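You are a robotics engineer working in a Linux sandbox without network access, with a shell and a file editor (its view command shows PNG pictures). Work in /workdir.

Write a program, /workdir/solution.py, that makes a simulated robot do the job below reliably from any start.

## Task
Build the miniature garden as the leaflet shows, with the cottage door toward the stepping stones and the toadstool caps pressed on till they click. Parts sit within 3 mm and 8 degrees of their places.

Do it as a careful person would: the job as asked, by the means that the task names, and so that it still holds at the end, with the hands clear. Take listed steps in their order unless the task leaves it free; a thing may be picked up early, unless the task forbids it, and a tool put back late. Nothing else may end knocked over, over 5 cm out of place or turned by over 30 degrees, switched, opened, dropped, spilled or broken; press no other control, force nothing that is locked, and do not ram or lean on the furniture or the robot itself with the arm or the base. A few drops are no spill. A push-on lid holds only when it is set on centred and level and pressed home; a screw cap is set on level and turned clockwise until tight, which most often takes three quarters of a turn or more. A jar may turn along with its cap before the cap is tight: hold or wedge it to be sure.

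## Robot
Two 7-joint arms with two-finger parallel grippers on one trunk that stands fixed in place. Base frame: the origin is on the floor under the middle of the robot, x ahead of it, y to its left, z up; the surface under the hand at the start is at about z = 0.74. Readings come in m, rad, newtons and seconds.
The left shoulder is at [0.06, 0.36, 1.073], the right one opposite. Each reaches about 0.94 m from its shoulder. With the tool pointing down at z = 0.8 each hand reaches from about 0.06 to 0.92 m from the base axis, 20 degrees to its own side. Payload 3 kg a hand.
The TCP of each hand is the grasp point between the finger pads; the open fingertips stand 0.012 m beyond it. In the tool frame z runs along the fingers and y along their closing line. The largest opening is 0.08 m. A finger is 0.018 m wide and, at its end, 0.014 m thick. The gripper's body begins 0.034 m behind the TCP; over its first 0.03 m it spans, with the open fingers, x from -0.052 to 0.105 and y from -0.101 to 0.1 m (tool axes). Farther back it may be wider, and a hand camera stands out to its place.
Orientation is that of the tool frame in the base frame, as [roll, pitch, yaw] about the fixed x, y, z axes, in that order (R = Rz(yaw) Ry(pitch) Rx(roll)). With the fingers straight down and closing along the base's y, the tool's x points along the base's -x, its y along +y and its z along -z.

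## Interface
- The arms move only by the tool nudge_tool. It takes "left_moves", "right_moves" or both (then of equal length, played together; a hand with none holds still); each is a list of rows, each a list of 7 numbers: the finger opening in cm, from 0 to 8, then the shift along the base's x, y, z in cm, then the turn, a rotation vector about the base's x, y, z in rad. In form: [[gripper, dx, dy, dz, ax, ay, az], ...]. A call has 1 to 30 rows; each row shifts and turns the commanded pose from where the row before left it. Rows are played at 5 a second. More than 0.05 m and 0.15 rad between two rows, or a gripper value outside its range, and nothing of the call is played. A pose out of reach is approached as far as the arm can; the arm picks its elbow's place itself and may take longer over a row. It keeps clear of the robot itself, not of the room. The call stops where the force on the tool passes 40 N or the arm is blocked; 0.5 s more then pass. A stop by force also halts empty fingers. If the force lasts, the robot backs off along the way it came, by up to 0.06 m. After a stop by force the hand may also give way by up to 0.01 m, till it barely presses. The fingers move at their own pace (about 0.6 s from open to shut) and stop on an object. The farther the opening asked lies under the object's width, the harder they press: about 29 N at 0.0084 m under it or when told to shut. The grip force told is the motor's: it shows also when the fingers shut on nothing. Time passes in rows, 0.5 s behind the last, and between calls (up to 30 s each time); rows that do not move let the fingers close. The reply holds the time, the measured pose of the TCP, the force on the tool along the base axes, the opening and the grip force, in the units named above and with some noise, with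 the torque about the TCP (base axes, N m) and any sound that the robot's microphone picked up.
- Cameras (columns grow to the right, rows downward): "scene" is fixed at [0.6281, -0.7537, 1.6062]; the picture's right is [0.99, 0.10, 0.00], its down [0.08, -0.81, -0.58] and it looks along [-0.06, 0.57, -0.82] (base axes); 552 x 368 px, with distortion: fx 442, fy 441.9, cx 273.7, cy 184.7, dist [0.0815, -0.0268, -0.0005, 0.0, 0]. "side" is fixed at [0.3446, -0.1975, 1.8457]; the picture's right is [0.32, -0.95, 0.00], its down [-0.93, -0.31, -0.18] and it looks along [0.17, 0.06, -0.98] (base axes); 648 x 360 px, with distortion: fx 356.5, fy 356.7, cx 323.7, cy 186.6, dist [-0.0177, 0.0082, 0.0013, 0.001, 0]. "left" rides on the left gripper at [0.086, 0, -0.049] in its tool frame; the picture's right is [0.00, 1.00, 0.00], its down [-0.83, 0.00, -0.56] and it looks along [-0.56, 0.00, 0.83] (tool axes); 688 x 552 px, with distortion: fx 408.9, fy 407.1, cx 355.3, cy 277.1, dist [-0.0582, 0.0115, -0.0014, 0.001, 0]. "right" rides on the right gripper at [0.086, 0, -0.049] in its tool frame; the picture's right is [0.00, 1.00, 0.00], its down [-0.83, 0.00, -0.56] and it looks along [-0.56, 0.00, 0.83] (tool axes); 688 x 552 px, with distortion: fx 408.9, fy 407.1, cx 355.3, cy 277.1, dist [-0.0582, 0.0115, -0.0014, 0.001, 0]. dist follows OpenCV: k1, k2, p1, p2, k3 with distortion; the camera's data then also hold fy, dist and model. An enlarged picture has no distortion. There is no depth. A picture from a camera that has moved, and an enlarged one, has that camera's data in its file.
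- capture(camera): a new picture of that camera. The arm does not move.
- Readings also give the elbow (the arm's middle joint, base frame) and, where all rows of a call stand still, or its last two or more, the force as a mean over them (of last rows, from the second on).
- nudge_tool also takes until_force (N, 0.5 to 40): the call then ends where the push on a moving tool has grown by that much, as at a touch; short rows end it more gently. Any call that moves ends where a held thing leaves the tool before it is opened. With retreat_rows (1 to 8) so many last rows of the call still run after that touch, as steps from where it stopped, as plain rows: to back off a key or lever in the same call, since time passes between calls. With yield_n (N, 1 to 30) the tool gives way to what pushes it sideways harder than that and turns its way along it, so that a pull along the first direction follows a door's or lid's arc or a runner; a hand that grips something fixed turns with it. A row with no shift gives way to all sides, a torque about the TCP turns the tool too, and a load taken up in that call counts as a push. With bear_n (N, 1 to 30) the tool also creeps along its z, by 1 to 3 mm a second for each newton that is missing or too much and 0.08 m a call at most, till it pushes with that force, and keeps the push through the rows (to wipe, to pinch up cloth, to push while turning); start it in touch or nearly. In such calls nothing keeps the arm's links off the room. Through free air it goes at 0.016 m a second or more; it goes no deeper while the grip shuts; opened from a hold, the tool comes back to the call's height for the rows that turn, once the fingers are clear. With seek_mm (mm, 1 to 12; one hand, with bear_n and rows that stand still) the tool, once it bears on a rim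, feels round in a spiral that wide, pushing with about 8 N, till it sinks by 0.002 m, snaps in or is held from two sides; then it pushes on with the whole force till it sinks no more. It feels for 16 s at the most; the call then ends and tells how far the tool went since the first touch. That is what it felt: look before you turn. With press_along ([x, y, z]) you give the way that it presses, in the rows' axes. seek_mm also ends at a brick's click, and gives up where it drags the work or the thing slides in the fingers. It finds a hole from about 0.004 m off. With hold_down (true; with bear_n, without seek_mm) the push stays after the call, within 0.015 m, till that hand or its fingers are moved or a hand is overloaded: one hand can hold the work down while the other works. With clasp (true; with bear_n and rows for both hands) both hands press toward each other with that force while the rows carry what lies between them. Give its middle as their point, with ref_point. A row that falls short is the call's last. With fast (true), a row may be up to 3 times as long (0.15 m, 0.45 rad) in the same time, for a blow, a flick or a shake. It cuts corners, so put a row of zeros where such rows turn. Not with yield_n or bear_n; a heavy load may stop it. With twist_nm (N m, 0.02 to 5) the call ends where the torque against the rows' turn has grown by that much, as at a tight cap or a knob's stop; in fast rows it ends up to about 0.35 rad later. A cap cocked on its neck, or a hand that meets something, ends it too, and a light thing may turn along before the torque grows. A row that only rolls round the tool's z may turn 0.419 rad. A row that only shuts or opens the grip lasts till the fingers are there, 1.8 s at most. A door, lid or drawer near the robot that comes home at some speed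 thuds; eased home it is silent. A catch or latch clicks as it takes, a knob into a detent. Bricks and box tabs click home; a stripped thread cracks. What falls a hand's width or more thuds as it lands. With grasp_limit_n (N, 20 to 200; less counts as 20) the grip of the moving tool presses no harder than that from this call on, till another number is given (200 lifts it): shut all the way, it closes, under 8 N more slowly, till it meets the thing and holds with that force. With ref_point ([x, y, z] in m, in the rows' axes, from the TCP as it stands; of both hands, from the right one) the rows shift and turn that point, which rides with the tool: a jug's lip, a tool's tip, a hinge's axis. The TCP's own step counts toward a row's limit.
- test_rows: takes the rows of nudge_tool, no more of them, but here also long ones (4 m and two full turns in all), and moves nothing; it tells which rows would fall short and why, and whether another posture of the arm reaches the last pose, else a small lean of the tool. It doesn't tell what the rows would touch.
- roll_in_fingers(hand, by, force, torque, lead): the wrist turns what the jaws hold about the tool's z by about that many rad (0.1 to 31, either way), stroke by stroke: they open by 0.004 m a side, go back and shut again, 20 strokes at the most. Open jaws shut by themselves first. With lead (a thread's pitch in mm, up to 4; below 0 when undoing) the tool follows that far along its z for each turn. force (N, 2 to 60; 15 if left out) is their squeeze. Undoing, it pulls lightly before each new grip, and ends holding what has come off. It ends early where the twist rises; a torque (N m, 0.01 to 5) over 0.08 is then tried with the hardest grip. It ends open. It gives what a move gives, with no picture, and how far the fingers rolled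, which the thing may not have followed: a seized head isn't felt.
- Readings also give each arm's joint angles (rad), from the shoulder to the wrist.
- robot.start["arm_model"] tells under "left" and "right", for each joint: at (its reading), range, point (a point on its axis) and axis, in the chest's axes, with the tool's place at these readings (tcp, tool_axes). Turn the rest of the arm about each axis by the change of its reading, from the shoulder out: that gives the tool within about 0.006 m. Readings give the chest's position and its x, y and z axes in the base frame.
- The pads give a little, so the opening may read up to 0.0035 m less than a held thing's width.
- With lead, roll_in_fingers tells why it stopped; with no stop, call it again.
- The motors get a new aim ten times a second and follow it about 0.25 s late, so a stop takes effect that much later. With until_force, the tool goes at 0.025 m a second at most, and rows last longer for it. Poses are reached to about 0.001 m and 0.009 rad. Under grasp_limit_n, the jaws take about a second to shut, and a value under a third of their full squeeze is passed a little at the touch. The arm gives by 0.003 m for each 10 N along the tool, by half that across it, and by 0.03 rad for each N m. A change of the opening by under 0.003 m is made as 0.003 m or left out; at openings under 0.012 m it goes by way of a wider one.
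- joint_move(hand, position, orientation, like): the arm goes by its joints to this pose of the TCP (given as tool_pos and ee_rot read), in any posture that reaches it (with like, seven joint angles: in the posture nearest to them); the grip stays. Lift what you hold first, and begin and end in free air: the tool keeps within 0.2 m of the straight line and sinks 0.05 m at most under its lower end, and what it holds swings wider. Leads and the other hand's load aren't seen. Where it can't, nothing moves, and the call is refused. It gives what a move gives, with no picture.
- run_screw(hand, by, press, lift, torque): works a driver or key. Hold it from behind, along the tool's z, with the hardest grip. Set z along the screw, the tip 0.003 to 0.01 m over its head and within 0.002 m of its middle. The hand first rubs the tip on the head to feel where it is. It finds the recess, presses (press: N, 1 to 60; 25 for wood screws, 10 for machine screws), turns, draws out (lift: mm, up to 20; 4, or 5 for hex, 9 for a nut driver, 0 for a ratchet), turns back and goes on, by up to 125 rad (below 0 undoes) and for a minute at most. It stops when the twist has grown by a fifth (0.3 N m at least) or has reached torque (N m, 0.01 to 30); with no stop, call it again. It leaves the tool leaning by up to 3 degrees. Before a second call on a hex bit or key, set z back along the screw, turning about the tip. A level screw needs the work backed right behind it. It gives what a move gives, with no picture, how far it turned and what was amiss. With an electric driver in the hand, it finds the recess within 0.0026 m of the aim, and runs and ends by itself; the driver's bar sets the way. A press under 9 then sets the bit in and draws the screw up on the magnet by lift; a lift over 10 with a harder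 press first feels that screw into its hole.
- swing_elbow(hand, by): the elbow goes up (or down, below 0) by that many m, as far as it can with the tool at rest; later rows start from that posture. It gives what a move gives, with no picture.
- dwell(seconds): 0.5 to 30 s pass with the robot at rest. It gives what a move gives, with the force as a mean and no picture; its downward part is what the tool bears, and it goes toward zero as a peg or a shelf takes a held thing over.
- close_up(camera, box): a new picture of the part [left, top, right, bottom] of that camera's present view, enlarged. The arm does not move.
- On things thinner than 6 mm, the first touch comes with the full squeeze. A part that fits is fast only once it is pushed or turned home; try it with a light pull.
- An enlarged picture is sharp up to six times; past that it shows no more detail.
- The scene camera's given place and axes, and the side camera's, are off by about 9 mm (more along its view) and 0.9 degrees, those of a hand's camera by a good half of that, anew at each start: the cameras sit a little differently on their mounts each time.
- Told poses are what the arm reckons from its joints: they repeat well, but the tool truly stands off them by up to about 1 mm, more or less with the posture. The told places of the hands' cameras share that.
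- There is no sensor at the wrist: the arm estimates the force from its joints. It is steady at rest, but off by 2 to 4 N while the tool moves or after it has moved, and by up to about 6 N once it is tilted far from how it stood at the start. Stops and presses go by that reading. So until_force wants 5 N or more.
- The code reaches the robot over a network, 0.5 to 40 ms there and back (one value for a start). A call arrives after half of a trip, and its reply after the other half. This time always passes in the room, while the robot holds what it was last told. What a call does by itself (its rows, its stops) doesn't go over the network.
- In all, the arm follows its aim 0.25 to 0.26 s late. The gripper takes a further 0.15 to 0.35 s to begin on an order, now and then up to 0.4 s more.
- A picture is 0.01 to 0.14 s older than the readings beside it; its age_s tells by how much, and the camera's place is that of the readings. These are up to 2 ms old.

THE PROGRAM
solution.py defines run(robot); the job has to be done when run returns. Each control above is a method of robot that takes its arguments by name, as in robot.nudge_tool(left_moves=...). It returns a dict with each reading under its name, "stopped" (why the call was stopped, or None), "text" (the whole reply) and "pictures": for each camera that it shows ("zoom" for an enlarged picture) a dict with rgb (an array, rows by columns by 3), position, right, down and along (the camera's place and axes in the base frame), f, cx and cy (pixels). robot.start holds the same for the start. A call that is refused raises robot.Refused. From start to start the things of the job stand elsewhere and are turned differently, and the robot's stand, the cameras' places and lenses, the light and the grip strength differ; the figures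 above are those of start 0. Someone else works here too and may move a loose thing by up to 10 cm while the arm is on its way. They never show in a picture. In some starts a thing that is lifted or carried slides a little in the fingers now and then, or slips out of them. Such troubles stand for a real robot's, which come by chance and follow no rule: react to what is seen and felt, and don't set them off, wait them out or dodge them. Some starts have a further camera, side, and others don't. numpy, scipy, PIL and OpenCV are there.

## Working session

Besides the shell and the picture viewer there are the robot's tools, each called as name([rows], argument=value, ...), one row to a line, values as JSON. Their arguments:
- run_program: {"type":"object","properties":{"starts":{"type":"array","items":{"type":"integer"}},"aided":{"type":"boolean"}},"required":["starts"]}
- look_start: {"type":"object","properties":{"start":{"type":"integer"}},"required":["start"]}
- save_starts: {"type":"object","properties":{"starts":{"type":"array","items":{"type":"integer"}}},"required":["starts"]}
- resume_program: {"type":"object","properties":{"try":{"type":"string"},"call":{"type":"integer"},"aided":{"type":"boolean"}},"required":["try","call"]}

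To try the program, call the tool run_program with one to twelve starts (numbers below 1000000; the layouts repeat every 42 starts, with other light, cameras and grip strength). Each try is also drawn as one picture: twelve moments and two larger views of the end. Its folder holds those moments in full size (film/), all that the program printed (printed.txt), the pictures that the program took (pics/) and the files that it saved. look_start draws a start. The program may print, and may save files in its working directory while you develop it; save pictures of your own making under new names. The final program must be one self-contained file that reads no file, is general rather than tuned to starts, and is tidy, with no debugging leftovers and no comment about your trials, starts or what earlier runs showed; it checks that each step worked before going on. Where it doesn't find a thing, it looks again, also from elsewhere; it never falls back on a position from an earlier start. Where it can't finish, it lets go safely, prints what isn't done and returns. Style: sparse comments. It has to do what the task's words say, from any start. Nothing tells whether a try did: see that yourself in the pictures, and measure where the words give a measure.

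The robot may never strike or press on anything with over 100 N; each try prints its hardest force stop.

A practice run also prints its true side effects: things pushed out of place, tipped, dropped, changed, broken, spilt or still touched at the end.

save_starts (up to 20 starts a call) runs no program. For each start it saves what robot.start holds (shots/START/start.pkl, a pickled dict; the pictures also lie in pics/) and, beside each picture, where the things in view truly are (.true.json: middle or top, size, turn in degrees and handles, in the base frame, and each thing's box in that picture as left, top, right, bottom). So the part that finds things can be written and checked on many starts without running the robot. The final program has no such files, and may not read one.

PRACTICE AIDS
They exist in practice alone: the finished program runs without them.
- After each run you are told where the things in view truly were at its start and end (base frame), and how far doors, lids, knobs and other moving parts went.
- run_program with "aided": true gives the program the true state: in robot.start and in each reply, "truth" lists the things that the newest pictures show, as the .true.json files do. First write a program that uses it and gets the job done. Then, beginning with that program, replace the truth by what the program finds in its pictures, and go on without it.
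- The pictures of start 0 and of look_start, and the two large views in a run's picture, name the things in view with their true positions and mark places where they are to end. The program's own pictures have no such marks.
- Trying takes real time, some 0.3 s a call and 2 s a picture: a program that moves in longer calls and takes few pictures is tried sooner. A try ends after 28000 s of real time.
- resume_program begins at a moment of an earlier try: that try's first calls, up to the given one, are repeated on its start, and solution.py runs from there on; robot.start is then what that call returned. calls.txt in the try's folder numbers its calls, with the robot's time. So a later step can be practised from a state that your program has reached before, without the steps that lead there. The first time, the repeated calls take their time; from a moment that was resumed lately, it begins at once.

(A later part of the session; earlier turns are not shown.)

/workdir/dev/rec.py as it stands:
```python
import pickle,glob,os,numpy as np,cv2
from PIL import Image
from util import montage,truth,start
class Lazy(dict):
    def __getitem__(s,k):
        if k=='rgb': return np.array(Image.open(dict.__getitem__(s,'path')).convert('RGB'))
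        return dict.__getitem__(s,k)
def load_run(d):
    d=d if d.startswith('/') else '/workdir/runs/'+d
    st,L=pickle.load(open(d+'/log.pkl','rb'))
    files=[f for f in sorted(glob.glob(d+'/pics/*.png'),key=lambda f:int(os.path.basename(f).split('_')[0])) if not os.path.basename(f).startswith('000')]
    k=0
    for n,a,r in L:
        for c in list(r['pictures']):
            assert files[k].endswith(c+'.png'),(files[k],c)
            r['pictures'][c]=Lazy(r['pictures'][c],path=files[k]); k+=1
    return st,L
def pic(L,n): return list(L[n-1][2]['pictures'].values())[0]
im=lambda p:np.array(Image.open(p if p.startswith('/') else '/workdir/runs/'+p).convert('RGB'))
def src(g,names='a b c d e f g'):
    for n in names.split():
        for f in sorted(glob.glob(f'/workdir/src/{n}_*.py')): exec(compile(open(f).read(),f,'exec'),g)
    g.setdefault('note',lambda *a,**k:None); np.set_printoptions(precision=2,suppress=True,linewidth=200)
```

```bash
cd /workdir && grep -n "LENS" src/*.py; for r in 015_start5 015_start14; do echo == $r; cat runs/$r/printed.txt; awk '/STEP 6/{f=1} f' runs/$r/notes.txt | grep -v "sighting\|lawn\|stopped stopped\| hover \| down " | cut -c1-170; done
```

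```text
src/d_arm.py:6:LENS = pose((86.3, 0, -48.5), np.array([[0, 1, 0], [-0.8273, 0, -0.5618], [-0.5618, 0, 0.8273]]).T)
src/d_arm.py:7:LENS[:3, :3] = Rotation.from_matrix(LENS[:3, :3]).as_matrix()
src/d_arm.py:249:            lens.T = self.tool @ LENS @ self.mount
src/d_arm.py:256:        view.tool = view.told @ inv(LENS)
src/h_job.py:42:            tools.append(shifted(T, target - carry(T @ LENS, (0, -0.15 * distance, distance + farther))))
src/h_job.py:105:            view.T, view.blockers = view.told @ mount, [(fingers_shape(80, 1.0), view.told @ inv(LENS))]
== 015_start5
Step 3: the left arm was stopped: the held thing left the tool.
Step 4: the right arm was stopped: the held thing left the tool.
Step 4: the cottage roof is not where it was.
Step 7: the left arm was stopped: the held thing left the tool.
Step 10: the right arm was stopped: the held thing left the tool.
Step 12: the right arm was stopped: the held thing left the tool.
Step 13: the right arm was stopped: the held thing left the tool.
Step 14: the left arm was stopped: the held thing left the tool.
The garden is built.
VERDICT ['lamp post [11.  0. 22.]'] 1 [1.41 1.   0.  ]
real time 1938 cpu 361
193 STEP 6 lamp post
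193 chosen 0.09 ('left', array([797.61, 165.39, 739.44]), (13, 46, 0, 0, 0))
195 refit lamp post [797.8  165.24 739.39] [ 0.19 -0.15 -0.05] [-0.   -0.   -0.64] 0.92
198 grip 12.5 13 [0.6 1.6 1.6] [0.26 0.05 0.46]
200 held [-0.17  0.22  0.01] [-0.4  -0.22 -0.02] tilt 0.16 0.92
204 DROP lamp post [566.53 190.74 870.34] 870.54 [(array([605., 268., 748.]), 91)]
204 MISHAP the left arm was stopped: the held thing left the tool
211 doubtful lamp post [637.61 273.91 746.27] 90.58 1.38
211 chosen 2.01 ('right', array([637.61, 273.91, 746.27]), (13, 46, 75, 0, 0))
214 refit lamp post [637.39 274.1  747.14] [-0.22  0.19  0.87] [-1.01 -0.26  0.08] 0.91
217 grip 12.2 13 [ 1.1 -1.   1. ] [-0.3   0.98  0.22]
219 held [ 0.14  1.04 -0.28] [-0.29 -0.22 -0.1 ] tilt 90.85 0.94
221 swing [-0.91  1.1   0.92  1.95  0.65  0.84  0.81] [-0.1   0.76  0.02  1.88  1.36  1.37  0.51]
224 base [-0.55  0.87  0.31] -0.03 0.79
225 held [-0.02  0.06  0.22] [-0.07  0.12 -0.04] tilt 0.23 0.92
231 refit lamp post [ 634.96 -184.3   750.3 ] [-0.03 -1.26 -0.11] [-0.21 -0.03 -0.07] 0.94
231 STEP 7 footbridge
231 chosen 1.63 ('right', array([ 729.01, -357.62,  739.7 ]), (26, 21, -10, 0, 90))
232 swing [ 0.45  0.67 -0.45  1.87  0.33  0.53  0.43] [ 0.02  0.61 -0.    1.88 -0.19  0.51  0.76]
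235 refit footbridge [ 728.55 -357.22  739.89] [-0.46  0.4   0.19] [-0.    0.    0.43] 0.85
238 grip 25.7 26 [ 1.5 -1.1 -0.4] [ 0.02 -0.13  0.04]
240 held [-0.13 -0.29  0.25] [-0.16 -0.5  -0.14] tilt 0.84 0.87
242 base [ 0.39 -0.6  -0.41] 0.04 0.49
243 held [0.03 0.05 0.06] [-0.21  0.06 -0.  ] tilt 0.25 0.86
249 refit footbridge [ 615.41 -113.75  749.49] [ 0.01  0.89 -0.52] [-1.07  0.25  0.13] 0.82
249 STEP 8 picket fence
249 chosen 7.14 ('right', array([ 553.93, -296.67,  739.3 ]), (4, 19, 50, 19, 90))
251 refit picket fence [ 553.41 -296.41  739.69] [-0.52  0.26  0.39] [-0.    0.    0.08] 0.88
254 grip 3.4 4 [3.6 1.6 1.5] [ 0.83 -0.21 -0.3 ]
256 held [ 0.91 -0.22 -0.61] [-0.08  0.23 -0.03] tilt 0.13 0.94
259 base [ 0.37 -1.06  0.29] -0.1 0.87
260 held [ 0.29 -0.04 -0.52] [-0.05 -0.38  0.04] tilt 0.39 0.9
266 refit picket fence [589.47   7.43 750.68] [-0.23  0.15  0.39] [ 0.22 -0.07  0.24] 0.93
266 STEP 9 picket fence
266 chosen 4.78 ('right', array([ 469.15, -241.78,  739.83]), (4, 26, 0, 19, 90))
268 refit picket fence [ 469.43 -241.3   740.05] [0.28 0.48 0.22] [-0.    0.    1.19] 0.76
271 grip 3.4 4 [ 2.2 -0.6 -0.7] [-0.16 -0.25  0.49]
273 held [ 0.33 -0.34 -0.04] [0.02 0.04 0.29] tilt 0.09 0.87
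276 DROP picket fence [ 523.58 -214.82  869.61] 840.81 [(array([ 468., -242.,  758.]), 0), (array([589.,   8., 768.]), 0)]
276 MISHAP the right arm was stopped: the held thing left the tool
283 doubtful picket fence [ 468.5  -241.96  740.16] 0.0 1.32
283 chosen 4.8 ('right', array([ 468.5 , -241.96,  740.16]), (4, 26, 0, 19, 90))
285 refit picket fence [ 468.33 -241.93  740.14] [-0.17  0.03 -0.01] [-0.   -0.   -0.03] 0.77
288 grip 3.4 4 [ 1.7 -1.6  0.2] [ 0.44 -0.33 -0.44]
291 held [ 0.06 -0.72  0.26] [0.02 0.1  0.62] tilt 0.58 0.8
293 base [-0.24  0.8  -0.05] 0.06 0.67
295 held [ 0.   -0.08 -0.04] [-0.13 -0.11  0.07] tilt 0.38 0.8
301 refit picket fence [ 721.38 -171.89  750.15] [ 0.16  0.2  -0.1 ] [ 0.05 -0.18  0.18] 0.86
301 STEP 10 toadstool stem
301 chosen 1.42 ('right', array([ 771.92, -482.4 ,  739.86]), (17, 18.5, -20, 0, 0))
303 refit toadstool stem [ 771.35 -481.81  739.59] [-0.57  0.59 -0.27] [ 0. -0.  0.] 0.86
306 grip 15.1 17 [ 0.4 -0.4  1.1] [ 0.05 -0.27  0.36]
309 held [-0.23 -0.56  0.77] [-0.08  0.07  0.08] tilt 0.11 0.82
311 base [-0.21  0.12 -0.31] 0.15 0.71
312 held [ 0.16  0.03 -0.11] [-0.03 -0.16  0.03] tilt 0.1 0.88
318 refit toadstool stem [639.98  11.75 749.91] [-0.09 -0.3  -0.03] [ 0.03  0.23 -0.  ] 0.9
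318 STEP 11 toadstool stem
318 chosen 1.09 ('right', array([506.53, -86.18, 739.86]), (17, 18.5, -10, 0, 0))
320 refit toadstool stem [506.07 -85.59 740.07] [-0.46  0.59  0.21] [0. 0. 0.] 0.92
323 grip 15.3 17 [ 3.9 -0.9  1.1] [-0.06 -0.24 -0.93]
325 held [-0.22 -0.5   0.83] [ 0.03 -0.41 -0.03] tilt 0.56 0.9
329 DROP toadstool stem [ 659.13 -137.03  834.34] 834.64 [(array([ 616., -170.,  766.]), 100), (array([640.,  11., 767.]), 0)]
329 MISHAP the right arm was stopped: the held thing left the tool
336 base [ 0.02 -0.1   0.08] -0.14 0.61
336 doubtful toadstool stem [ 631.05 -177.92  768.73] 98.93 1.4
336 chosen inf None
340 refit toadstool stem [ 630.94 -177.57  768.04] [-0.1   0.35 -0.69] [ 0.35 -0.65  0.26] 0.9
340 chosen inf None
340 pinch 9.78 ('left', np.float64(35.03962597959253), np.float64(63.90328615712052), np.float64(4.475226823536348), array([  2.49,  16.92,  41.62,   8.02,  54.52, 134.12
344 refit toadstool stem [ 631.23 -177.3   768.4 ] [0.29 0.27 0.35] [-0.29 -0.61 -0.44] 0.87
347 grip 33.8 35.04 [-0.1  0.5  0.1] [ 0.04 -0.43 -0.14]
348 stage 0.27 [480.   -20.   750.82] 100.01
349 swing [ 0.08  0.56  0.54  2.18  0.23  0.52 -1.89] [ 0.62  0.49  0.01  2.15  0.68  0.64 -2.19]
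362 chosen inf None
367 refit toadstool stem [485.65 -21.94 748.7 ] [ 0.82  0.22 -0.36] [-0.41 -0.83  2.92] 0.73
367 chosen 12.89 ('right', array([485.65, -21.94, 748.7 ]), (17, 18.5, -45, 0, 0))
369 refit toadstool stem [485.36 -22.54 749.21] [-0.29 -0.6   0.51] [-1.71 -1.18 -3.07] 0.85
372 grip 15.3 17 [ 0.8 -2.  -1.1] [-0.5  -0.12 -0.01]
375 held [ 0.74  0.15 -0.31] [ 0.18  1.71 -0.57] tilt 95.63 0.83
375 stage 33.26 [480.    10.   741.92] 16.0
376 swing [ 0.21  0.89  0.65  1.57 -0.47  1.43 -2.86] [ 0.73  0.75 -0.    1.59 -0.01  1.34 -3.14]
389 chosen 1.06 ('right', array([481.92,  10.13, 739.61]), (17, 18.5, -10, 0, 0))
391 refit toadstool stem [482.04  10.26 739.63] [0.12 0.12 0.02] [-0. -0.  0.] 0.91
394 grip 15.6 17 [ 1.1 -0.2 -0.9] [ 0.31 -0.37 -0.53]
396 held [ 0.1  -0.54  0.13] [-0.07 -0.21  0.03] tilt 0.24 0.9
398 base [-0.3   0.36 -0.09] 0.01 0.56
399 held [-0.02 -0.02  0.04] [ 0.03 -0.02  0.01] tilt 0.08 0.9
405 refit toadstool stem [ 677.22 -138.17  749.92] [ 0.23 -0.52 -0.  ] [-0.04  0.31  0.  ] 0.94
405 STEP 12 toadstool cap
405 chosen 0.21 ('right', array([ 720.9 , -420.03,  739.82]), (32, 10.5, 0, 0, 0))
407 refit toadstool cap [ 720.52 -419.5   739.86] [-0.38  0.52  0.05] [0. 0. 0.] 0.88
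410 grip 30.7 32 [ 2.1 -0.5  0.5] [ 0.13  0.03 -0.44]
412 held [-0.2  -0.23  0.57] [ 0.03 -0.26 -0.  ] tilt 0.27 0.88
417 DROP toadstool cap [ 480.09 -200.71  905.85] 869.55 [(array([ 703., -280.,  749.]), 0), (array([ 367., -101.,  749.]), 0)]
417 MISHAP the right arm was stopped: the held thing left the tool
424 doubtful toadstool cap [ 368.12 -101.35  739.1 ] 7.74 1.25
424 chosen 0.3 ('right', array([ 703.69, -280.36,  739.93]), (32, 10.5, 0, 0, 0))
426 refit toadstool cap [ 703.43 -280.22  739.87] [-0.26  0.13 -0.06] [-0.  0. -0.] 0.91
429 grip 30.7 32 [ 0.1 -1.6  0. ] [-0.12 -1.07 -0.02]
431 held [-0.52 -0.52  0.9 ] [-0.11  0.28  0.05] tilt 0.3 0.87
434 refit toadstool stem [640.51  11.88 750.03] [ 0.61 -0.17  0.13] [ 0. -0. -0.] 0.91
436 held [ 0.23 -0.15 -0.08] [ 0.07 -0.11  0.04] tilt 0.12 0.84
439 press [1.1  1.03 0.08] [-0.5 -0.1 12.9] 
443 refit toadstool cap [641.06  12.42 778.76] [0.44 0.56 0.73] [-0.1  -0.13 -0.  ] 0.93
446 pressed [ 1.88  0.93 -0.34] [ 0.5 -1.  16.3] snap
447 STEP 13 toadstool cap
447 chosen 0.68 ('left', array([ 368.12, -101.35,  739.1 ]), (32, 10.5, 10, 0, 0))
450 refit toadstool cap [ 368.7  -101.23  739.34] [0.58 0.12 0.24] [0.47 1.04 1.05] 0.88
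453 grip 30.7 32 [-0.6  0.6  1.3] [ 0.47 -0.28 -0.08]
456 held [ 0.49 -0.36  0.05] [0.06 7.21 0.02] tilt 0.7 0.82
460 DROP toadstool cap [ 463.65 -112.67  831.31] 827.71 [(array([640.,  12., 788.]), 0), (array([ 414., -114.,  749.]), 0)]
460 MISHAP the left arm was stopped: the held thing left the tool
467 chosen 0.17 ('left', array([ 414.36, -113.98,  739.86]), (32, 10.5, 0, 0, 0))
469 refit toadstool cap [ 414.29 -113.49  739.83] [-0.06  0.5  -0.03] [0. 0. 0.] 0.9
472 grip 30.7 32 [ 0.5  1.  -2.2] [0.32 0.14 0.21]
475 held [0.35 0.02 0.98] [-0.08  1.15  0.02] tilt 1.02 0.85
477 refit toadstool stem [ 678.06 -137.54  749.9 ] [ 0.84  0.62 -0.02] [ 0. -0.  0.] 0.94
478 held [ 0.09  0.03 -0.2 ] [-0.13 -0.64 -0.01] tilt 0.64 0.88
481 press [ 1.12 -1.84 -0.07] [-1.8  3.5 12. ] 
485 refit toadstool cap [ 677.91 -138.27  778.97] [-0.31 -0.75  1.07] [-0.07 -0.07  0.  ] 0.9
488 pressed [ 1.56 -1.58  0.03] [-0.3  1.1 15.7] 
495 base [ 0.59 -0.55  0.11] 0.02 0.63
495 refit fir top [699.73  14.2  803.1 ] [-0.08  0.26 -0.54] [0.58 0.47 0.21] 0.77
495 refit chimney [696.72 -60.41 808.78] [-0.11 -0.44 -0.66] [-0.72 -0.06  0.44] 0.72
495 refit lamp post [ 635.51 -185.87  749.75] [-0.1  -0.4  -0.17] [0.46 0.01 0.23] 0.35
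500 base [-0.27  0.06 -0.38] 0.01 0.62
500 refit lamp post [ 634.34 -184.4   746.56] [-1.    1.01 -2.98] [ 0.11 -0.09  0.52] 0.4
500 refit lamp post [ 635.63 -185.56  749.78] [ 0.3  -0.15  0.24] [-0.32 -0.63  1.75] 0.4
506 base [-0.05  0.33  0.48] -0.0 0.63
506 refit footbridge [ 615.77 -114.42  749.21] [ 0.5  -0.48 -0.41] [ 0.67 -0.    0.03] 0.54
510 base [ 0.08  0.34 -0.06] -0.01 0.56
510 refit footbridge [ 616.05 -114.21  748.87] [ 0.7  -0.62 -0.69] [ 1.13 -0.36 -0.1 ] 0.6
510 refit footbridge [ 616.05 -114.15  748.85] [ 0.7  -0.55 -0.71] [ 1.26 -0.34 -0.07] 0.59
510 refit picket fence [589.92   7.66 749.56] [ 0.86 -0.99 -0.9 ] [-0.39 -1.08  0.28] 0.65
510 refit picket fence [ 721.66 -172.2   749.94] [ 0.14 -0.95 -0.04] [ 0.04 -0.23 -0.26] 0.64
510 refit toadstool cap [640.84  12.14 777.69] [-0.52 -0.45 -1.22] [ 0.16  0.06 -0.  ] 0.7
510 refit toadstool cap [ 678.27 -138.76  778.9 ] [ 0.01 -0.68 -0.23] [ 0.03 -0.19  0.  ] 0.68
== 015_start14
Step 2: the right arm was stopped: the held thing left the tool.
Step 4: the right arm was stopped: the held thing left the tool.
Step 9: the right arm was stopped: the held thing left the tool.
Step 10: the right arm was stopped: the held thing left the tool.
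Step 11: the right arm was stopped: the held thing left the tool.
Step 12: the toadstool stem needs another grasp.
Step 13: the right arm was stopped: the held thing left the tool.
Step 14: the right arm was stopped: the held thing left the tool.
The garden is built.
VERDICT ['lamp post [12.  0. 24.]'] 1 [1.41 0.   0.  ]
real time 2570 cpu 531
187 STEP 6 lamp post
187 chosen 0.12 ('left', array([654.08, 293.46, 739.93]), (13, 46, 0, 0, 0))
189 refit lamp post [653.85 293.08 739.71] [-0.24 -0.37 -0.22] [ 0.   -0.   -0.46] 0.94
192 grip 12.5 13 [1.3 0.8 1.1] [-0.34  0.53 -0.22]
194 held [-0.16  0.02  0.18] [ 0.36 -0.2   0.01] tilt 0.53 0.94
196 base [-0.24 -0.28  0.33] -0.08 0.89
197 held [ 0.05  0.07 -0.03] [-0.08 -0.04 -0.09] tilt 0.17 0.95
203 refit lamp post [585.51 -83.57 750.  ] [-0.22 -0.26 -0.07] [ 0.07 -0.17 -0.11] 0.96
203 STEP 7 footbridge
203 chosen 1.52 ('right', array([ 731.58, -285.57,  739.4 ]), (26, 21, -10, 0, 90))
206 refit footbridge [ 731.39 -285.4   739.7 ] [-0.19  0.17  0.3 ] [-0.   -0.    0.34] 0.83
209 grip 25.8 26 [-0.1 -1.8  0.1] [-0.78 -0.14 -0.06]
211 held [-0.33 -0.37  0.13] [-0.12 -0.64  0.05] tilt 0.58 0.92
213 base [ 0.09 -0.11 -0.11] 0.11 0.63
214 held [ 0.14 -0.05 -0.07] [-0.03  0.11  0.04] tilt 0.08 0.92
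220 refit footbridge [565.8  -14.82 749.64] [ 0.03 -0.4  -0.33] [ 0.48 -0.07  0.26] 0.82
220 STEP 8 picket fence
220 chosen 8.37 ('right', array([ 654.19, -262.82,  739.27]), (54, 25, 0, 0, 0))
221 swing [ 0.67  0.56 -0.51  2.01  0.43  0.67  0.64] [ 0.16  0.49 -0.    2.03 -0.    0.61  0.93]
224 refit picket fence [ 654.06 -262.56  739.86] [-0.12  0.26  0.59] [ 0.   -0.    0.12] 0.96
227 grip 53.6 54 [-0.9 -1.   0.7] [ 0.45 -0.23  0.15]
229 held [ 0.04  0.19 -0.26] [-0.43 -0.12 -0.42] tilt 0.63 0.95
233 DROP picket fence [548.91  80.19 869.82] 870.02 [(array([609., -38., 763.]), 98), (array([ 492., -172.,  758.]), 0)]
233 MISHAP the right arm was stopped: the held thing left the tool
240 base [ 0.09  0.54 -0.34] -0.06 0.78
240 doubtful picket fence [594.06 -30.49 763.35] 96.72 1.12
240 chosen 8.41 ('right', array([ 492.72, -171.16,  739.21]), (54, 25, 0, 0, 0))
242 refit picket fence [ 492.8  -170.87  739.67] [0.08 0.29 0.47] [ 0.   -0.   -0.04] 0.95
245 grip 53.6 54 [ 0.3 -0.8  0.2] [0.57 0.18 0.04]
247 held [ 0.45  0.48 -0.25] [-0.15 -0.05  0.02] tilt 0.22 0.96
249 base [-0.09 -0.11  0.17] 0.01 0.79
250 held [ 0.07 -0.02 -0.03] [-0.01  0.08 -0.09] tilt 0.21 0.95
256 refit picket fence [539.69 109.07 749.67] [ 0.16  0.06 -0.12] [ 0.11  0.07 -0.07] 0.9
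256 STEP 9 picket fence
256 chosen inf None
260 refit picket fence [594.01 -30.72 764.21] [-0.05 -0.23  0.86] [ 0.37  1.19 -0.16] 0.85
260 chosen inf None
260 pinch 8.31 ('left', np.float64(62.78422932838657), np.float64(74.67016540994337), np.float64(2.741609013587089), array([ -6.58,  -2.32,  44.46, -21.21,  -7.48, 143.25
264 refit picket fence [594.41 -30.13 764.55] [0.4  0.59 0.34] [-0.08  0.45 -0.04] 0.94
267 grip 6.5 62.78 [4.2 2.2 9.7] [2.78 0.1  7.14]
268 stage 0.28 [450.   -20.   747.36] 98.35
280 doubtful picket fence [454.28 -24.17 745.59] 97.24 1.39
280 chosen inf None
285 refit picket fence [454.38 -24.45 746.06] [ 0.1  -0.28  0.46] [0.73 0.24 0.09] 0.85
285 chosen 17.0 ('right', array([454.38, -24.45, 746.06]), (54, 20, -105, 0, 0))
287 refit picket fence [454.1  -24.04 746.21] [-0.29  0.41  0.16] [-0.2  -0.08  0.09] 0.82
290 grip 52.8 54 [ 0.7 -3.3  0.1] [-0.16  0.99  0.11]
293 held [ 1.88 -0.24 -4.78] [ 0.07 27.39 -0.11] tilt 125.49 0.85
293 hand over [640.   0. 940.] (4, 19, 0, 0, 90) [-0.33  0.92 -0.23] [-0.33 -0.92 -0.23]
298 DROP picket fence [487.4  -28.9  874.61] 840.31 [(array([460.,  35., 745.]), 98), (array([539., 108., 768.]), 0)]
298 MISHAP the right arm was stopped: the held thing left the tool
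305 base [-0.47  0.02  0.08] -0.22 0.76
305 chosen inf None
310 refit picket fence [478.02  36.4  746.02] [-0.07 -0.27  0.86] [-1.11 -0.24  0.05] 0.93
310 chosen 16.94 ('left', array([478.02,  36.4 , 746.02]), (54, 20, -105, 0, 0))
312 refit picket fence [478.25  36.49 746.49] [0.23 0.09 0.47] [0.01 0.58 0.04] 0.91
315 grip 52.8 54 [ 0.7  1.9 -0.7] [ 1.3  -0.38  0.34]
318 held [ 0.23  0.13 -0.16] [-0.03 -0.04 -0.31] tilt 98.36 0.84
318 hand over [560.   0. 940.] (4, 26, 0, 0, 90) [-0.39 -0.79 -0.47] [-0.39  0.79 -0.47]
321 held [ 0.07  0.   -0.04] [ 0.17 -0.02  0.27] tilt 61.89 0.85
324 taken 3.4 4 [0.4 1.4 0.6] [0.16 0.47 0.18 1.89 1.07 1.25 0.08] [ 0.15  0.51  0.24  1.84  1.05  1.23 -1.46]
327 held [ 1.17 -0.08 -1.35] [-0.07  0.65 -0.07] tilt 62.26 0.96
327 stage 0.09 [450. -20. 740.] 0.0
340 chosen 4.78 ('right', array([449.45, -18.71, 739.55]), (4, 26, 0, 19, 90))
342 refit picket fence [449.38 -18.92 739.7 ] [-0.07 -0.22  0.16] [ 0.   -0.    0.01] 0.95
345 grip 3.4 4 [ 1.4 -2.6  0. ] [-0.07  0.39  0.  ]
347 held [ 0.13 -0.06  0.37] [0.01 0.07 0.08] tilt 0.09 0.88
349 base [ 0.24 -0.25 -0.01] 0.01 0.7
350 held [ 0.1  -0.   -0.11] [-0.02 -0.04  0.03] tilt 0.11 0.86
356 refit picket fence [671.11 -70.96 750.43] [-0.16  0.31  0.57] [ 0.03 -0.12  0.35] 0.94
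356 STEP 10 toadstool stem
356 chosen 1.11 ('right', array([ 810.83, -272.83,  739.39]), (17, 18.5, -10, 0, 0))
358 refit toadstool stem [ 810.88 -273.27  739.35] [ 0.05 -0.44 -0.04] [-0. -0. -0.] 0.94
361 grip 15.2 17 [ 0.  -1.8  0. ] [ 0.16  0.35 -0.51]
363 held [-0.    0.19  0.09] [ 0.01 -0.12  0.  ] tilt 0.22 0.89
368 DROP toadstool stem [ 564.53 -219.05  903.8 ] 868.9 [(array([ 839., -206.,  748.]), 100), (array([ 565., -260.,  757.]), 0)]
368 MISHAP the right arm was stopped: the held thing left the tool
375 doubtful toadstool stem [ 855.88 -204.28  751.25] 100.22 1.4
375 chosen 1.24 ('right', array([ 566.71, -259.37,  739.52]), (17, 18.5, -10, 0, 0))
377 refit toadstool stem [ 566.73 -260.14  739.34] [ 0.02 -0.77 -0.18] [ 0. -0.  0.] 0.89
380 grip 14.8 17 [ 0.8 -1.3 -0.3] [-0.39 -0.78  0.2 ]
382 held [-0.47  0.11  0.29] [ 0.08 -0.57 -0.06] tilt 0.85 0.89
384 base [-0.6   0.5  -0.05] 0.1 0.84
385 held [ 0.37  0.07 -0.13] [-0.01  0.08 -0.  ] tilt 0.27 0.91
391 refit toadstool stem [590.26 114.   749.85] [0.24 0.62 0.03] [0.2  0.11 0.  ] 0.93
391 STEP 11 toadstool stem
391 chosen inf None
395 refit toadstool stem [ 856.79 -203.78  750.05] [ 0.9  0.5 -1.2] [-0.29 -0.08  1.02] 0.91
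395 chosen inf None
395 pinch 2.98 ('right', np.float64(35.405523072073265), np.float64(56.95599972095544), np.float64(2.9293473639876324), array([ -3.12, -23.77,  38.08, -10.06, -76.6 , 122
398 refit toadstool stem [ 856.82 -203.97  750.06] [ 0.03 -0.19  0.01] [-0.05  1.09 -0.14] 0.85
401 grip 34.2 35.41 [ 0.4 -0.5 -0.4] [0.4  0.1  1.52]
402 stage 0.06 [450.    10.   750.64] 99.19
415 base [0.04 0.15 0.01] -0.06 0.79
415 chosen inf None
420 refit toadstool stem [446.99  13.34 749.97] [ 0.18 -0.32  0.79] [-0.06  0.45  0.24] 0.86
420 chosen 39.02 ('left', array([446.99,  13.34, 749.97]), (17, 18.5, 95, 0, 0))
421 swing [ 0.01  0.52  0.67  2.21 -0.46  0.64 -2.11] [ 0.7   0.4   0.    2.22  0.08  0.58 -2.48]
424 refit toadstool stem [447.44  13.38 750.57] [0.45 0.04 0.6 ] [-0.11  0.84  0.1 ] 0.96
427 grip 15.6 17 [ 1.7 -0.4  0.1] [ 0.23 -0.46  0.83]
429 held [-0.21  0.16  0.41] [-0.02  0.93  0.08] tilt 98.71 0.91
429 stage 38.08 [450.    10.   744.48] 40.0
441 base [ 0.21 -0.26  0.08] -0.06 0.78
441 chosen inf None
445 refit toadstool stem [452.19  21.54 749.71] [0.23 0.14 0.09] [ 0.09 -0.51  0.49] 0.86
445 chosen 38.22 ('left', array([452.19,  21.54, 749.71]), (17, 18.5, 85, 0, 0))
447 refit toadstool stem [452.08  21.62 750.24] [-0.11  0.08  0.53] [-0.85  0.13 -0.63] 0.95
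450 grip 15.2 17 [ 2.3  1.8 -0.8] [-0.07 -0.7   0.26]
452 held [-0.03 -0.09 -0.09] [ 0.    0.45 -0.26] tilt 98.88 0.9
452 stage 36.73 [450.    10.   746.22] 28.0
464 base [-0.    0.02  0.09] 0.03 0.79
464 chosen inf None
468 refit toadstool stem [454.65  13.65 746.57] [ 0.31  0.1  -0.54] [ 0.49 -0.25  0.37] 0.86
468 chosen 40.05 ('left', array([454.65,  13.65, 746.57]), (17, 18.5, 100, 0, 0))
470 refit toadstool stem [454.71  13.92 747.23] [0.05 0.28 0.66] [-0.79  0.71 -0.32] 0.95
473 grip 15.6 17 [ 1.4  2.  -0.4] [ 0.06 -0.87  0.8 ]
475 held [ 0.16  0.48 -0.49] [-0.01  0.48 -0.35] tilt 86.57 0.91
475 stage 39.06 [450.   10.  745.8] 44.0
487 base [-0.23  0.08 -0.03] 0.0 0.79
487 chosen inf None
491 refit toadstool stem [455.3   20.05 748.33] [ 0.68 -0.15  0.16] [-2.69  0.28  1.65] 0.75
491 chosen 11.94 ('right', array([455.3 ,  20.05, 748.33]), (17, 18.5, 65, 0, 0))
495 refit toadstool stem [454.4   20.73 749.06] [-0.9   0.69  0.73] [-1.61  0.23 -2.39] 0.76
495 MISHAP the toadstool stem needs another grasp
495 chosen inf None
498 swing [ 1.38  0.39 -0.66  2.3   0.43  0.58 -0.29] [ 0.68  0.3  -0.    2.31 -0.01  0.53  0.01]
503 refit toadstool stem [454.95  20.4  749.25] [ 0.55 -0.33  0.19] [-3.45  0.64  0.28] 0.85
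503 chosen 38.29 ('left', array([454.95,  20.4 , 749.25]), (17, 18.5, 85, 0, 0))
505 refit toadstool stem [454.81  20.84 750.04] [-0.14  0.44  0.79] [-1.3   0.14 -0.52] 0.96
508 grip 15.2 17 [ 1.6  0.9 -0.8] [-0.44 -0.34 -0.22]
510 held [ 0.06 -0.54 -0.01] [ 0.05  0.61 -0.51] tilt 98.03 0.91
510 stage 36.74 [450.    10.   745.83] 28.0
511 swing [ 1.64  0.8  -0.65  1.97 -0.46  1.05 -0.77] [ 1.05  0.67 -0.01  1.93 -0.88  1.28 -0.52]
524 base [0.22 0.12 0.04] 0.01 0.79
524 chosen inf None
528 refit toadstool stem [454.75  20.4  748.39] [ 0.47 -0.17  0.53] [-3.22  1.19  0.87] 0.75
528 chosen 38.32 ('left', array([454.75,  20.4 , 748.39]), (17, 18.5, 75, 0, 0))
530 refit toadstool stem [454.    20.72 749.11] [-0.75  0.32  0.72] [-0.15 -0.35 -2.19] 0.81
533 grip 15.2 17 [ 1.1  2.  -0.4] [-0.06 -0.52 -0.32]
535 held [-0.18 -0.07 -0.81] [ 0.02 -5.54  0.21] tilt 98.72 0.91
535 stage 36.12 [450.    10.   744.66] 24.0
547 base [ 0.13 -0.26 -0.17] -0.01 0.79
547 chosen 1.28 ('left', array([449.  ,   7.54, 739.17]), (17, 18.5, -10, 0, 0))
548 swing [ 1.39  0.4  -0.58  2.36  0.12  0.4   1.18] [ 0.76  0.33 -0.01  2.35 -0.39  0.43  1.54]
551 refit toadstool stem [449.26   8.03 739.18] [0.26 0.49 0.01] [ 0. -0.  0.] 0.94
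554 grip 15.2 17 [ 1.5  1.3 -0.4] [-0.35 -0.32 -0.05]
556 held [ 0.26 -0.33 -0.13] [-0.1  -0.53  0.04] tilt 0.54 0.9
558 base [ 0.02 -0.23  0.09] -0.0 0.56
559 held [-0.14 -0.02  0.14] [ 0.02  0.25 -0.01] tilt 0.06 0.91
565 refit toadstool stem [627.15 -37.57 749.82] [-0.13 -0.53 -0.1 ] [ 0.01  0.16 -0.  ] 0.9
565 STEP 12 toadstool cap
565 chosen 0.51 ('right', array([ 678.08, -193.13,  739.48]), (32, 10.5, 0, 0, 0))
569 refit toadstool cap [ 677.94 -192.95  739.68] [-0.14  0.18  0.19] [-0. -0. -0.] 0.93
572 grip 30.8 32 [ 0.9 -3.4 -0.5] [-0.44  0.69  0.02]
575 held [-0.29  0.57  0.49] [ 0.01  0.05 -0.05] tilt 0.06 0.82
580 DROP toadstool cap [532.24 -49.11 905.16] 870.16 [(array([465., -27., 749.]), 180), (array([ 539., -338.,  749.]), 0)]
580 MISHAP the right arm was stopped: the held thing left the tool
587 doubtful toadstool cap [466.05 -26.28 757.55] 176.9 1.31
587 chosen 0.22 ('right', array([ 540.19, -337.19,  739.81]), (32, 10.5, 0, 0, 0))
589 refit toadstool cap [ 540.02 -336.87  739.76] [-0.17  0.32 -0.05] [0. 0. 0.] 0.93
592 grip 30.8 32 [-0.4 -1.5 -0.6] [-0.27 -0.1   0.22]
594 held [-0.58 -0.25  0.54] [ 0.07 -0.04 -0.03] tilt 0.17 0.91
596 refit toadstool stem [590.26 114.06 749.86] [-0.56  0.4  -0.1 ] [ 0. -0. -0.] 0.92
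598 held [ 0.34 -0.05 -0.28] [ 0.09 -0.67 -0.02] tilt 0.89 0.85
601 press [1.45 0.12 0.02] [-1.9 -4.1 12.7] 
605 refit toadstool cap [591.31 113.99 778.68] [0.99 0.02 0.82] [ 0.03 -0.22  0.  ] 0.94
608 pressed [ 1.6   0.84 -0.71] [-1.9 -3.6 17.8] snap
609 STEP 13 toadstool cap
609 chosen inf None
613 refit toadstool cap [466.17 -26.04 757.57] [0.12 0.24 0.02] [-0.28 -2.64  2.28] 0.92
613 chosen 19.19 ('right', array([466.17, -26.04, 757.57]), (32, 10.5, -155, 0, 0))
615 refit toadstool cap [466.05 -26.01 757.8 ] [-0.12  0.03  0.23] [-0.25 -0.11  0.79] 0.95
618 grip 31.2 32 [ 0.7 -2.9 -1. ] [ 0.24 -0.33  0.36]
620 held [-0.08 -0.2   0.08] [-0.07  2.35  0.01] tilt 178.31 0.94
620 hand over [640.   0. 940.] (32, 10.5, 30, 0, 0) [-0.3   0.93 -0.21] [-0.3  -0.93 -0.21]
625 DROP toadstool cap [592.13  -4.19 944.9 ] 911.1 [(array([646., -10., 767.]), 0), (array([590., 113., 788.]), 0)]
625 MISHAP the right arm was stopped: the held thing left the tool
632 chosen 8.01 ('right', array([647.19,  -8.83, 757.14]), (32, 10.5, -30, 0, 0))
633 swing [-0.25  0.8   0.74  1.97 -0.24  0.25 -0.84] [ 0.49  0.61  0.03  1.9   0.97  0.43 -1.66]
636 refit toadstool cap [647.27  -9.08 757.43] [ 0.08 -0.25  0.29] [ 0. -0. -0.] 0.87
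639 grip 30.8 32 [ 0.5 -1.8 -0.7] [-0.05  0.1   0.08]
641 held [ 0.01 -0.18 -0.83] [-0.23 -0.63  0.25] tilt 0.64 0.88
643 refit toadstool stem [628.32 -37.78 749.49] [ 1.17 -0.22 -0.33] [ 0.  0. -0.] 0.94
645 held [ 0.05 -0.01 -0.08] [ 0.21 -0.75 -0.27] tilt 1.12 0.83
648 press [ 0.45 -0.41 -0.47] [-2.2  0.3 16.3] snap
652 refit toadstool cap [627.01 -37.46 777.55] [-1.39  0.32  0.06] [-0.1  -0.06 -0.  ] 0.92
658 refit fir top [651.26 116.18 803.27] [ 0.01  0.72 -0.19] [-0.31  0.4   0.1 ] 0.78
658 refit chimney [647.06  40.61 808.95] [ 0.09  0.06 -0.72] [-0.46 -0.5  -0.47] 0.8
658 refit lamp post [585.25 -83.36 750.08] [ 0.28 -0.16  0.23] [-0.01 -0.13  0.96] 0.33
662 base [-0.09  0.01 -0.16] 0.05 0.67
662 refit lamp post [584.35 -82.01 749.8 ] [-0.53  1.19  0.11] [1.27 0.52 0.22] 0.39
662 refit lamp post [585.17 -82.06 750.02] [0.29 1.14 0.33] [ 1.15 -5.92  2.75] 0.39
668 refit footbridge [564.92 -13.08 748.93] [-0.29  1.24 -0.51] [-0.3  -0.3  -0.22] 0.53
672 base [-0.12  0.17 -0.24] -0.0 0.52
672 refit footbridge [564.8  -13.02 748.7 ] [-0.28  1.13 -0.5 ] [ 0.03  0.22 -0.13] 0.61
672 refit footbridge [564.8  -13.11 748.74] [-0.28  1.04 -0.46] [-0.01  0.22 -0.15] 0.61
672 refit picket fence [539.85 109.07 749.89] [ 0.49 -0.28  0.49] [-0.57 -0.07  0.42] 0.61
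672 refit picket fence [671.36 -70.35 749.69] [ 0.52  0.21 -0.4 ] [-0.04 -0.01 -0.31] 0.71
672 refit toadstool cap [591.01 113.54 777.67] [ 0.07 -0.64 -0.61] [-0.31 -0.28  0.  ] 0.73
672 refit toadstool cap [627.56 -37.3  777.65] [ 0.8  -0.05  0.5 ] [-0.11 -0.35  0.  ] 0.79
```

```bash
cd /workdir && grep -H " press \| pressed " runs/01[2-5]*/notes.txt | cut -c6-120; grep -l "no click" runs/*/printed.txt; cd dev; python3 - <<'E'
from rec import *
st,L=load_run('015_start5')
for n in (480,481,482,483,487,488,489,490):
    name,k,r=L[n-1]; print(n,name,{a:(np.array(b).shape if 'moves' in a else b) for a,b in k.items()}, r['text'][:700].replace('\n',' | '))
E
```

```text
012_start17/notes.txt:255 press [ 0.69  0.19 -0.95] [-1.  -2.1 11.2] snap
012_start17/notes.txt:273 press [ 0.92  0.79 -0.66] [-3.6 -1.5 13.7] snap
012_start3/notes.txt:275 press [ 1.3   0.66 -1.27] [-2.9  1.4 16.5] snap
012_start3/notes.txt:320 press [ 0.31  0.84 -0.35] [-4.1 -2.3 19.5] snap
012_start5/notes.txt:258 press [ 0.68 -0.05 -0.56] [-1.  -3.  14.7] snap
012_start5/notes.txt:277 press [ 1.21  0.13 -0.29] [ 1.1 -0.7 14.7] 
012_start6/notes.txt:262 press [1.24 0.6  0.22] [-1.6 -0.5 15. ] 
013_start1/notes.txt:309 press [ 0.94  0.32 -0.71] [-1.1 -0.7 19.8] snap
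013_start1/notes.txt:329 press [ 1.64  1.22 -1.  ] [ 0.  -0.9 14.3] 
013_start18/notes.txt:314 press [ 0.58  0.71 -0.29] [-2.1 -2.8 20.1] snap
013_start18/notes.txt:333 press [ 0.79  0.64 -1.37] [-0.8  0.4 16.4] snap
014_start12/notes.txt:679 press [1.29 0.99 0.08] [-2.5 -0.5 11.8] 
014_start12/notes.txt:696 press [1.6  1.19 0.18] [-0.3  0.7 13.3] 
014_start12/notes.txt:703 pressed [2.46 1.08 0.33] [-0.1 -0.1 17.6] snap
014_start13/notes.txt:377 press [ 0.99 -1.24 -1.06] [ 2.6 -0.1 16.6] snap
014_start3/notes.txt:403 press [ 0.74  1.74 -0.33] [-3.3 -1.9 21.2] snap
014_start3/notes.txt:421 press [ 0.57 -0.78 -0.5 ] [-0.1  0.8 15.2] snap
015_start13/notes.txt:489 press [ 0.28 -1.04 -0.7 ] [ 2.7 -0.5 17. ] snap
015_start13/notes.txt:516 press [ 0.59  1.   -0.9 ] [-2.8 -0.4 21.5] snap
015_start14/notes.txt:601 press [1.45 0.12 0.02] [-1.9 -4.1 12.7] 
015_start14/notes.txt:608 pressed [ 1.6   0.84 -0.71] [-1.9 -3.6 17.8] snap
015_start14/notes.txt:648 press [ 0.45 -0.41 -0.47] [-2.2  0.3 16.3] snap
015_start17/notes.txt:411 press [ 1.09 -0.77 -0.36] [-1.1 -1.  15.2] snap
015_start2/notes.txt:409 press [0.82 0.39 1.06] [-0.7  0.3 14.7] 
015_start2/notes.txt:416 pressed [ 1.63  0.18 -0.38] [-2.1  1.3 13.9] snap
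015_start2/notes.txt:448 press [ 1.16  0.6  -0.83] [ 0.   0.9 14.5] snap
015_start5/notes.txt:439 press [1.1  1.03 0.08] [-0.5 -0.1 12.9] 
015_start5/notes.txt:446 pressed [ 1.88  0.93 -0.34] [ 0.5 -1.  16.3] snap
015_start5/notes.txt:481 press [ 1.12 -1.84 -0.07] [-1.8  3.5 12. ] 
015_start5/notes.txt:488 pressed [ 1.56 -1.58  0.03] [-0.3  1.1 15.7] 
480 nudge_tool {'left_moves': (8, 7), 'until_force': 10} time_s: 1133.1 | left_tool_pos: [0.6786, -0.1384, 0.7935] | left_ee_rot: [-3.133, 0.016, 1.915] | left_ft_force: [-0.5, 3.0, 6.3] | left_torque: [0.13, 0.13, 0.01] | left_opening: 0.0307 | left_grip_force: 34.2 | left_joint angles: [0.548, 1.246, 0.271, 0.81, -0.269, 1.103, -0.468] | left_elbow: [0.3262, 0.1721, 1.0979] | right_tool_pos: [0.6003, -0.5591, 1.1005] | right_ee_rot: [3.14, 0.002, 3.14] | right_ft_force: [1.3, 0.5, 0.4] | right_torque: [0.2, -0.17, -0.12] | right_opening: 0.0 | right_grip_force: 27.0 | right_joint angles: [-0.112, 0.066, -0.248, 1.913, 0.021, 1.164, -0.365] | right_elbow: [0.1581, -0.3909, 1.3831] | left joints allow a turn about the tool's z of: [3.316, -2.618] | chest position: [-0.0002, 0.0001, 
481 nudge_tool {'left_moves': (4, 7), 'until_force': 25} time_s: 1134.5 | left_tool_pos: [0.6792, -0.1394, 0.793] | left_ee_rot: [-3.133, 0.018, 1.916] | left_ft_force: [-1.8, 3.5, 12.0] | left_torque: [0.13, 0.11, 0.02] | left_opening: 0.0307 | left_grip_force: 34.5 | left_joint angles: [0.55, 1.253, 0.271, 0.799, -0.269, 1.105, -0.469] | left_elbow: [0.326, 0.1711, 1.0961] | right_tool_pos: [0.6002, -0.559, 1.1006] | right_ee_rot: [3.14, 0.002, 3.14] | right_ft_force: [1.3, 0.5, 0.4] | right_torque: [0.2, -0.16, -0.13] | right_opening: 0.0 | right_grip_force: 26.2 | right_joint angles: [-0.112, 0.066, -0.248, 1.913, 0.021, 1.164, -0.365] | right_elbow: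 [0.1581, -0.3909, 1.3831] | left joints allow a turn about the tool's z of: [3.316, -2.618] | chest position: [-0.0003, 0.0001, 1.
482 nudge_tool {'left_moves': (2, 7)} time_s: 1135.4 | left_tool_pos: [0.6797, -0.1398, 0.7946] | left_ee_rot: [-3.129, 0.014, 1.915] | left_ft_force: [-2.1, 3.6, 4.4] | left_torque: [0.14, 0.08, -0.02] | left_opening: 0.0307 | left_grip_force: 33.5 | left_joint angles: [0.555, 1.265, 0.269, 0.77, -0.265, 1.126, -0.473] | left_elbow: [0.3251, 0.1699, 1.092] | right_tool_pos: [0.6003, -0.5591, 1.1004] | right_ee_rot: [3.14, 0.002, 3.14] | right_ft_force: [1.4, 0.6, 0.4] | right_torque: [0.19, -0.15, -0.13] | right_opening: 0.0 | right_grip_force: 26.4 | right_joint angles: [-0.112, 0.066, -0.248, 1.913, 0.021, 1.164, -0.365] | right_elbow: [0.1581, -0.3909, 1.3831] | left joints allow a turn about the tool's z of: [3.316, -2.618] | chest position: [-0.0001, 0.0001,
483 nudge_tool {'left_moves': (5, 7)} time_s: 1138.0 | left_tool_pos: [0.6794, -0.1394, 0.7949] | left_ee_rot: [-3.129, 0.014, 1.915] | left_ft_force: [0.8, 1.4, 0.4] | left_mean force: [0.59, 1.39, 0.61] | left_torque: [0.08, 0.08, -0.03] | left_opening: 0.0377 | left_grip_force: 0.0 | left_joint angles: [0.552, 1.257, 0.271, 0.785, -0.267, 1.119, -0.471] | left_elbow: [0.325, 0.1711, 1.0949] | right_tool_pos: [0.6005, -0.5591, 1.1003] | right_ee_rot: [3.14, 0.002, 3.14] | right_ft_force: [1.5, 0.6, 0.5] | right_mean force: [1.29, 0.59, 0.47] | right_torque: [0.19, -0.15, -0.13] | right_opening: 0.0 | right_grip_force: 26.5 | right_joint angles: [-0.112, 0.066, -0.248, 1.913, 0.021, 1.164, -0.365] | right_elbow: [0.1581, -0.3909, 1.3831] | left joints allow a turn 
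487 nudge_tool {'left_moves': (4, 7)} time_s: 1144.7 | left_tool_pos: [0.677, -0.1386, 0.8139] | left_ee_rot: [3.14, -0.003, 1.836] | left_ft_force: [-0.3, 3.3, -0.2] | left_torque: [-0.21, -0.04, -0.24] | left_opening: 0.0 | left_grip_force: 26.7 | left_joint angles: [0.553, 1.206, 0.269, 0.827, -0.283, 1.136, -0.534] | left_elbow: [0.3241, 0.171, 1.111] | right_tool_pos: [0.6004, -0.5593, 1.1003] | right_ee_rot: [3.14, 0.002, 3.14] | right_ft_force: [1.5, -0.3, 1.6] | right_torque: [0.19, -0.12, -0.19] | right_opening: 0.0 | right_grip_force: 26.1 | right_joint angles: [-0.112, 0.066, -0.248, 1.913, 0.021, 1.164, -0.365] | right_elbow: [0.1581, -0.3909, 1.3831] | left joints allow a turn about the tool's z of: [3.142, -2.793] | chest position: [0.0, -0.0, 1.0732
488 nudge_tool {'left_moves': (16, 7), 'until_force': 32} time_s: 1148.4 | left_tool_pos: [0.6788, -0.1397, 0.8098] | left_ee_rot: [3.133, 0.003, 1.836] | left_ft_force: [-0.3, 1.1, 15.7] | left_torque: [0.03, -0.01, -0.18] | left_opening: 0.0 | left_grip_force: 26.6 | left_joint angles: [0.555, 1.222, 0.267, 0.812, -0.283, 1.127, -0.534] | left_elbow: [0.3242, 0.171, 1.1059] | right_tool_pos: [0.6001, -0.5591, 1.1006] | right_ee_rot: [3.14, 0.002, 3.14] | right_ft_force: [1.5, -0.3, 1.5] | right_torque: [0.19, -0.12, -0.18] | right_opening: 0.0 | right_grip_force: 26.7 | right_joint angles: [-0.112, 0.066, -0.248, 1.913, 0.021, 1.164, -0.365] | right_elbow: [0.1581, -0.3909, 1.3831] | left joints allow a turn about the tool's z of: [3.142, -2.793] | chest position: [-0.0003, 0.0001,
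489 nudge_tool {'left_moves': (8, 7)} time_s: 1150.5 | left_tool_pos: [0.6771, -0.1384, 0.8405] | left_ee_rot: [3.14, -0.003, 1.836] | left_ft_force: [0.0, 1.1, -0.6] | left_torque: [0.09, 0.04, -0.19] | left_opening: 0.0 | left_grip_force: 26.7 | left_joint angles: [0.548, 1.157, 0.272, 0.852, -0.276, 1.164, -0.534] | left_elbow: [0.323, 0.1741, 1.127] | right_tool_pos: [0.6005, -0.5591, 1.1003] | right_ee_rot: [3.14, 0.002, 3.14] | right_ft_force: [1.4, -0.3, 1.5] | right_torque: [0.18, -0.12, -0.19] | right_opening: 0.0 | right_grip_force: 26.7 | right_joint angles: [-0.112, 0.066, -0.248, 1.913, 0.021, 1.164, -0.365] | right_elbow: [0.1581, -0.3909, 1.3831] | left joints allow a turn about the tool's z of: [3.142, -2.793] | chest position: [0.0, -0.0, 1.0732] | 
490 nudge_tool {'left_moves': (7, 7)} time_s: 1152.6 | left_tool_pos: [0.636, -0.0658, 0.9603] | left_ee_rot: [-3.138, 0.005, 2.508] | left_ft_force: [-0.7, 1.1, -0.8] | left_torque: [0.02, -0.08, -0.19] | left_opening: 0.0798 | left_grip_force: 0.2 | left_joint angles: [0.473, 0.634, 0.211, 1.452, -0.14, 1.065, 0.079] | left_elbow: [0.2771, 0.2299, 1.2799] | right_tool_pos: [0.6005, -0.559, 1.1004] | right_ee_rot: [3.14, 0.002, 3.14] | right_ft_force: [1.9, -0.6, 1.1] | right_torque: [0.14, -0.11, -0.21] | right_opening: 0.0 | right_grip_force: 26.9 | right_joint angles: [-0.112, 0.066, -0.248, 1.913, 0.021, 1.164, -0.365] | right_elbow: [0.1581, -0.3909, 1.3831] | left joints allow a turn about the tool's z of: [4.014, -2.094] | chest position: [-0.0001, -0.0, 1
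```

```bash
cd /workdir/dev; python3 - <<'E'
from rec import *
import re
for run in ('015_start5','015_start2','015_start14','014_start12','013_start1','012_start6','012_start5','015_start13'):
    st,L=load_run(run); print('==',run)
    for n,(name,k,r) in enumerate(L):
        u=k.get('until_force',0)
        if u>=25 or r.get('heard') and 'snap' in r['heard']:
            side='left' if 'left_moves' in k else 'right'
            print(n+1,u,len(k[side+'_moves']),np.round(np.array(r[side+'_tool_pos'])*1000,1),r[side+'_ft_force'],repr(r.get('heard')),(r['stopped'] or '')[:100], 'prev',L[n-1][2].get(side+'_ft_force'),L[n-1][2].get(side+'_tool_pos',[0,0,0])[2])
E
cat ../runs/015_start5/printed.txt | tail -5; ls ../runs/015_start5 | grep -v dbg
```

```text
== 015_start5
439 25 4 [639.8  13.6 792. ] [-0.5, -0.1, 12.9] None  prev [1.1, -1.1, 7.9] 0.7923
446 32 16 [642.4  13.2 808.4] [0.5, -1.0, 16.3] 'snap'  prev [0.6, 0.1, -0.4] 0.8133
481 25 4 [ 679.2 -139.4  793. ] [-1.8, 3.5, 12.0] None  prev [-0.5, 3.0, 6.3] 0.7935
488 32 16 [ 678.8 -139.7  809.8] [-0.3, 1.1, 15.7] None  prev [-0.3, 3.3, -0.2] 0.8139
489 0 8 [ 677.1 -138.4  840.5] [0.0, 1.1, -0.6] 'snap'  prev [-0.3, 1.1, 15.7] 0.8098
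== 015_start2
409 25 11 [ 751.5 -134.3  792.1] [-0.7, 0.3, 14.7] None  prev [-1.2, -1.6, 0.7] 0.7931
416 32 16 [ 752.5 -134.8  809. ] [-2.1, 1.3, 13.9] 'snap'  prev [-0.5, 1.4, 0.7] 0.8135
448 25 9 [ 606.7 -189.1  791.7] [0.0, 0.9, 14.5] 'snap'  prev [0.0, 1.3, 1.2] 0.7934
== 015_start14
601 25 4 [591.  114.2 793.3] [-1.9, -4.1, 12.7] None  prev [-0.2, -3.9, 7.3] 0.7936
608 32 15 [592.2 114.3 809.2] [-1.9, -3.6, 17.8] 'snap'  prev [0.0, -3.0, -0.3] 0.8137
648 25 10 [629.4 -39.4 793.5] [-2.2, 0.3, 16.3] 'snap'  prev [-0.7, -1.0, 1.4] 0.7952
== 014_start12
679 25 4 [763.6  39.2 794.5] [-2.5, -0.5, 11.8] None  prev [-0.8, 0.4, 7.5] 0.7948
681 0 5 [763.6  39.4 794.7] [0.6, 1.2, 0.1] 'snap'  prev [-0.1, 1.0, 0.0] 0.7952
696 25 4 [620.4 -19.5 792. ] [-0.3, 0.7, 13.3] None  prev [0.0, 1.0, 8.1] 0.7922
703 32 16 [622.  -18.4 809.7] [-0.1, -0.1, 17.6] 'snap'  prev [1.3, 0.3, 0.4] 0.8139
== 013_start1
309 25 9 [ 424.9 -125.7  792.6] [-1.1, -0.7, 19.8] 'snap'  prev [-1.1, -0.2, 1.4] 0.7941
329 25 4 [ 578.6 -107.8  791.7] [0.0, -0.9, 14.3] None  prev [0.9, -0.4, 8.7] 0.7921
331 0 5 [ 578.8 -108.   791.6] [0.9, 0.4, 0.2] 'snap'  prev [-0.2, -0.8, 3.5] 0.7925
== 012_start6
262 25 9 [736.8 -58.8 792.8] [-1.6, -0.5, 15.0] None  prev [-1.1, -0.6, 1.5] 0.7933
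264 0 5 [736.7 -58.7 792.3] [0.6, -0.1, 1.2] 'snap'  prev [-0.7, -1.2, 4.4] 0.7933
== 012_start5
258 25 10 [640.   13.3 791.6] [-1.0, -3.0, 14.7] 'snap'  prev [-0.1, -0.9, 2.4] 0.7932
277 25 9 [ 676.7 -139.1  792.1] [1.1, -0.7, 14.7] None  prev [1.1, -1.7, 2.2] 0.7926
279 0 5 [ 676.  -139.7  792. ] [1.8, -0.6, -0.3] 'snap'  prev [1.3, 1.0, 2.9] 0.7927
== 015_start13
489 25 9 [ 360.4 -118.9  793. ] [2.7, -0.5, 17.0] 'snap'  prev [2.1, -1.1, 3.0] 0.7946
516 25 10 [461.3   2.2 792.6] [-2.8, -0.4, 21.5] 'snap'  prev [-1.9, 1.3, 1.4] 0.7947
Step 13: the right arm was stopped: the held thing left the tool.
Step 14: the left arm was stopped: the held thing left the tool.
The garden is built.
VERDICT ['lamp post [11.  0. 22.]'] 1 [1.41 1.   0.  ]
real time 1938 cpu 361
calls.txt
film
film.png
log.pkl
notes.txt
pics
printed.txt
solution.py
world.pkl
```

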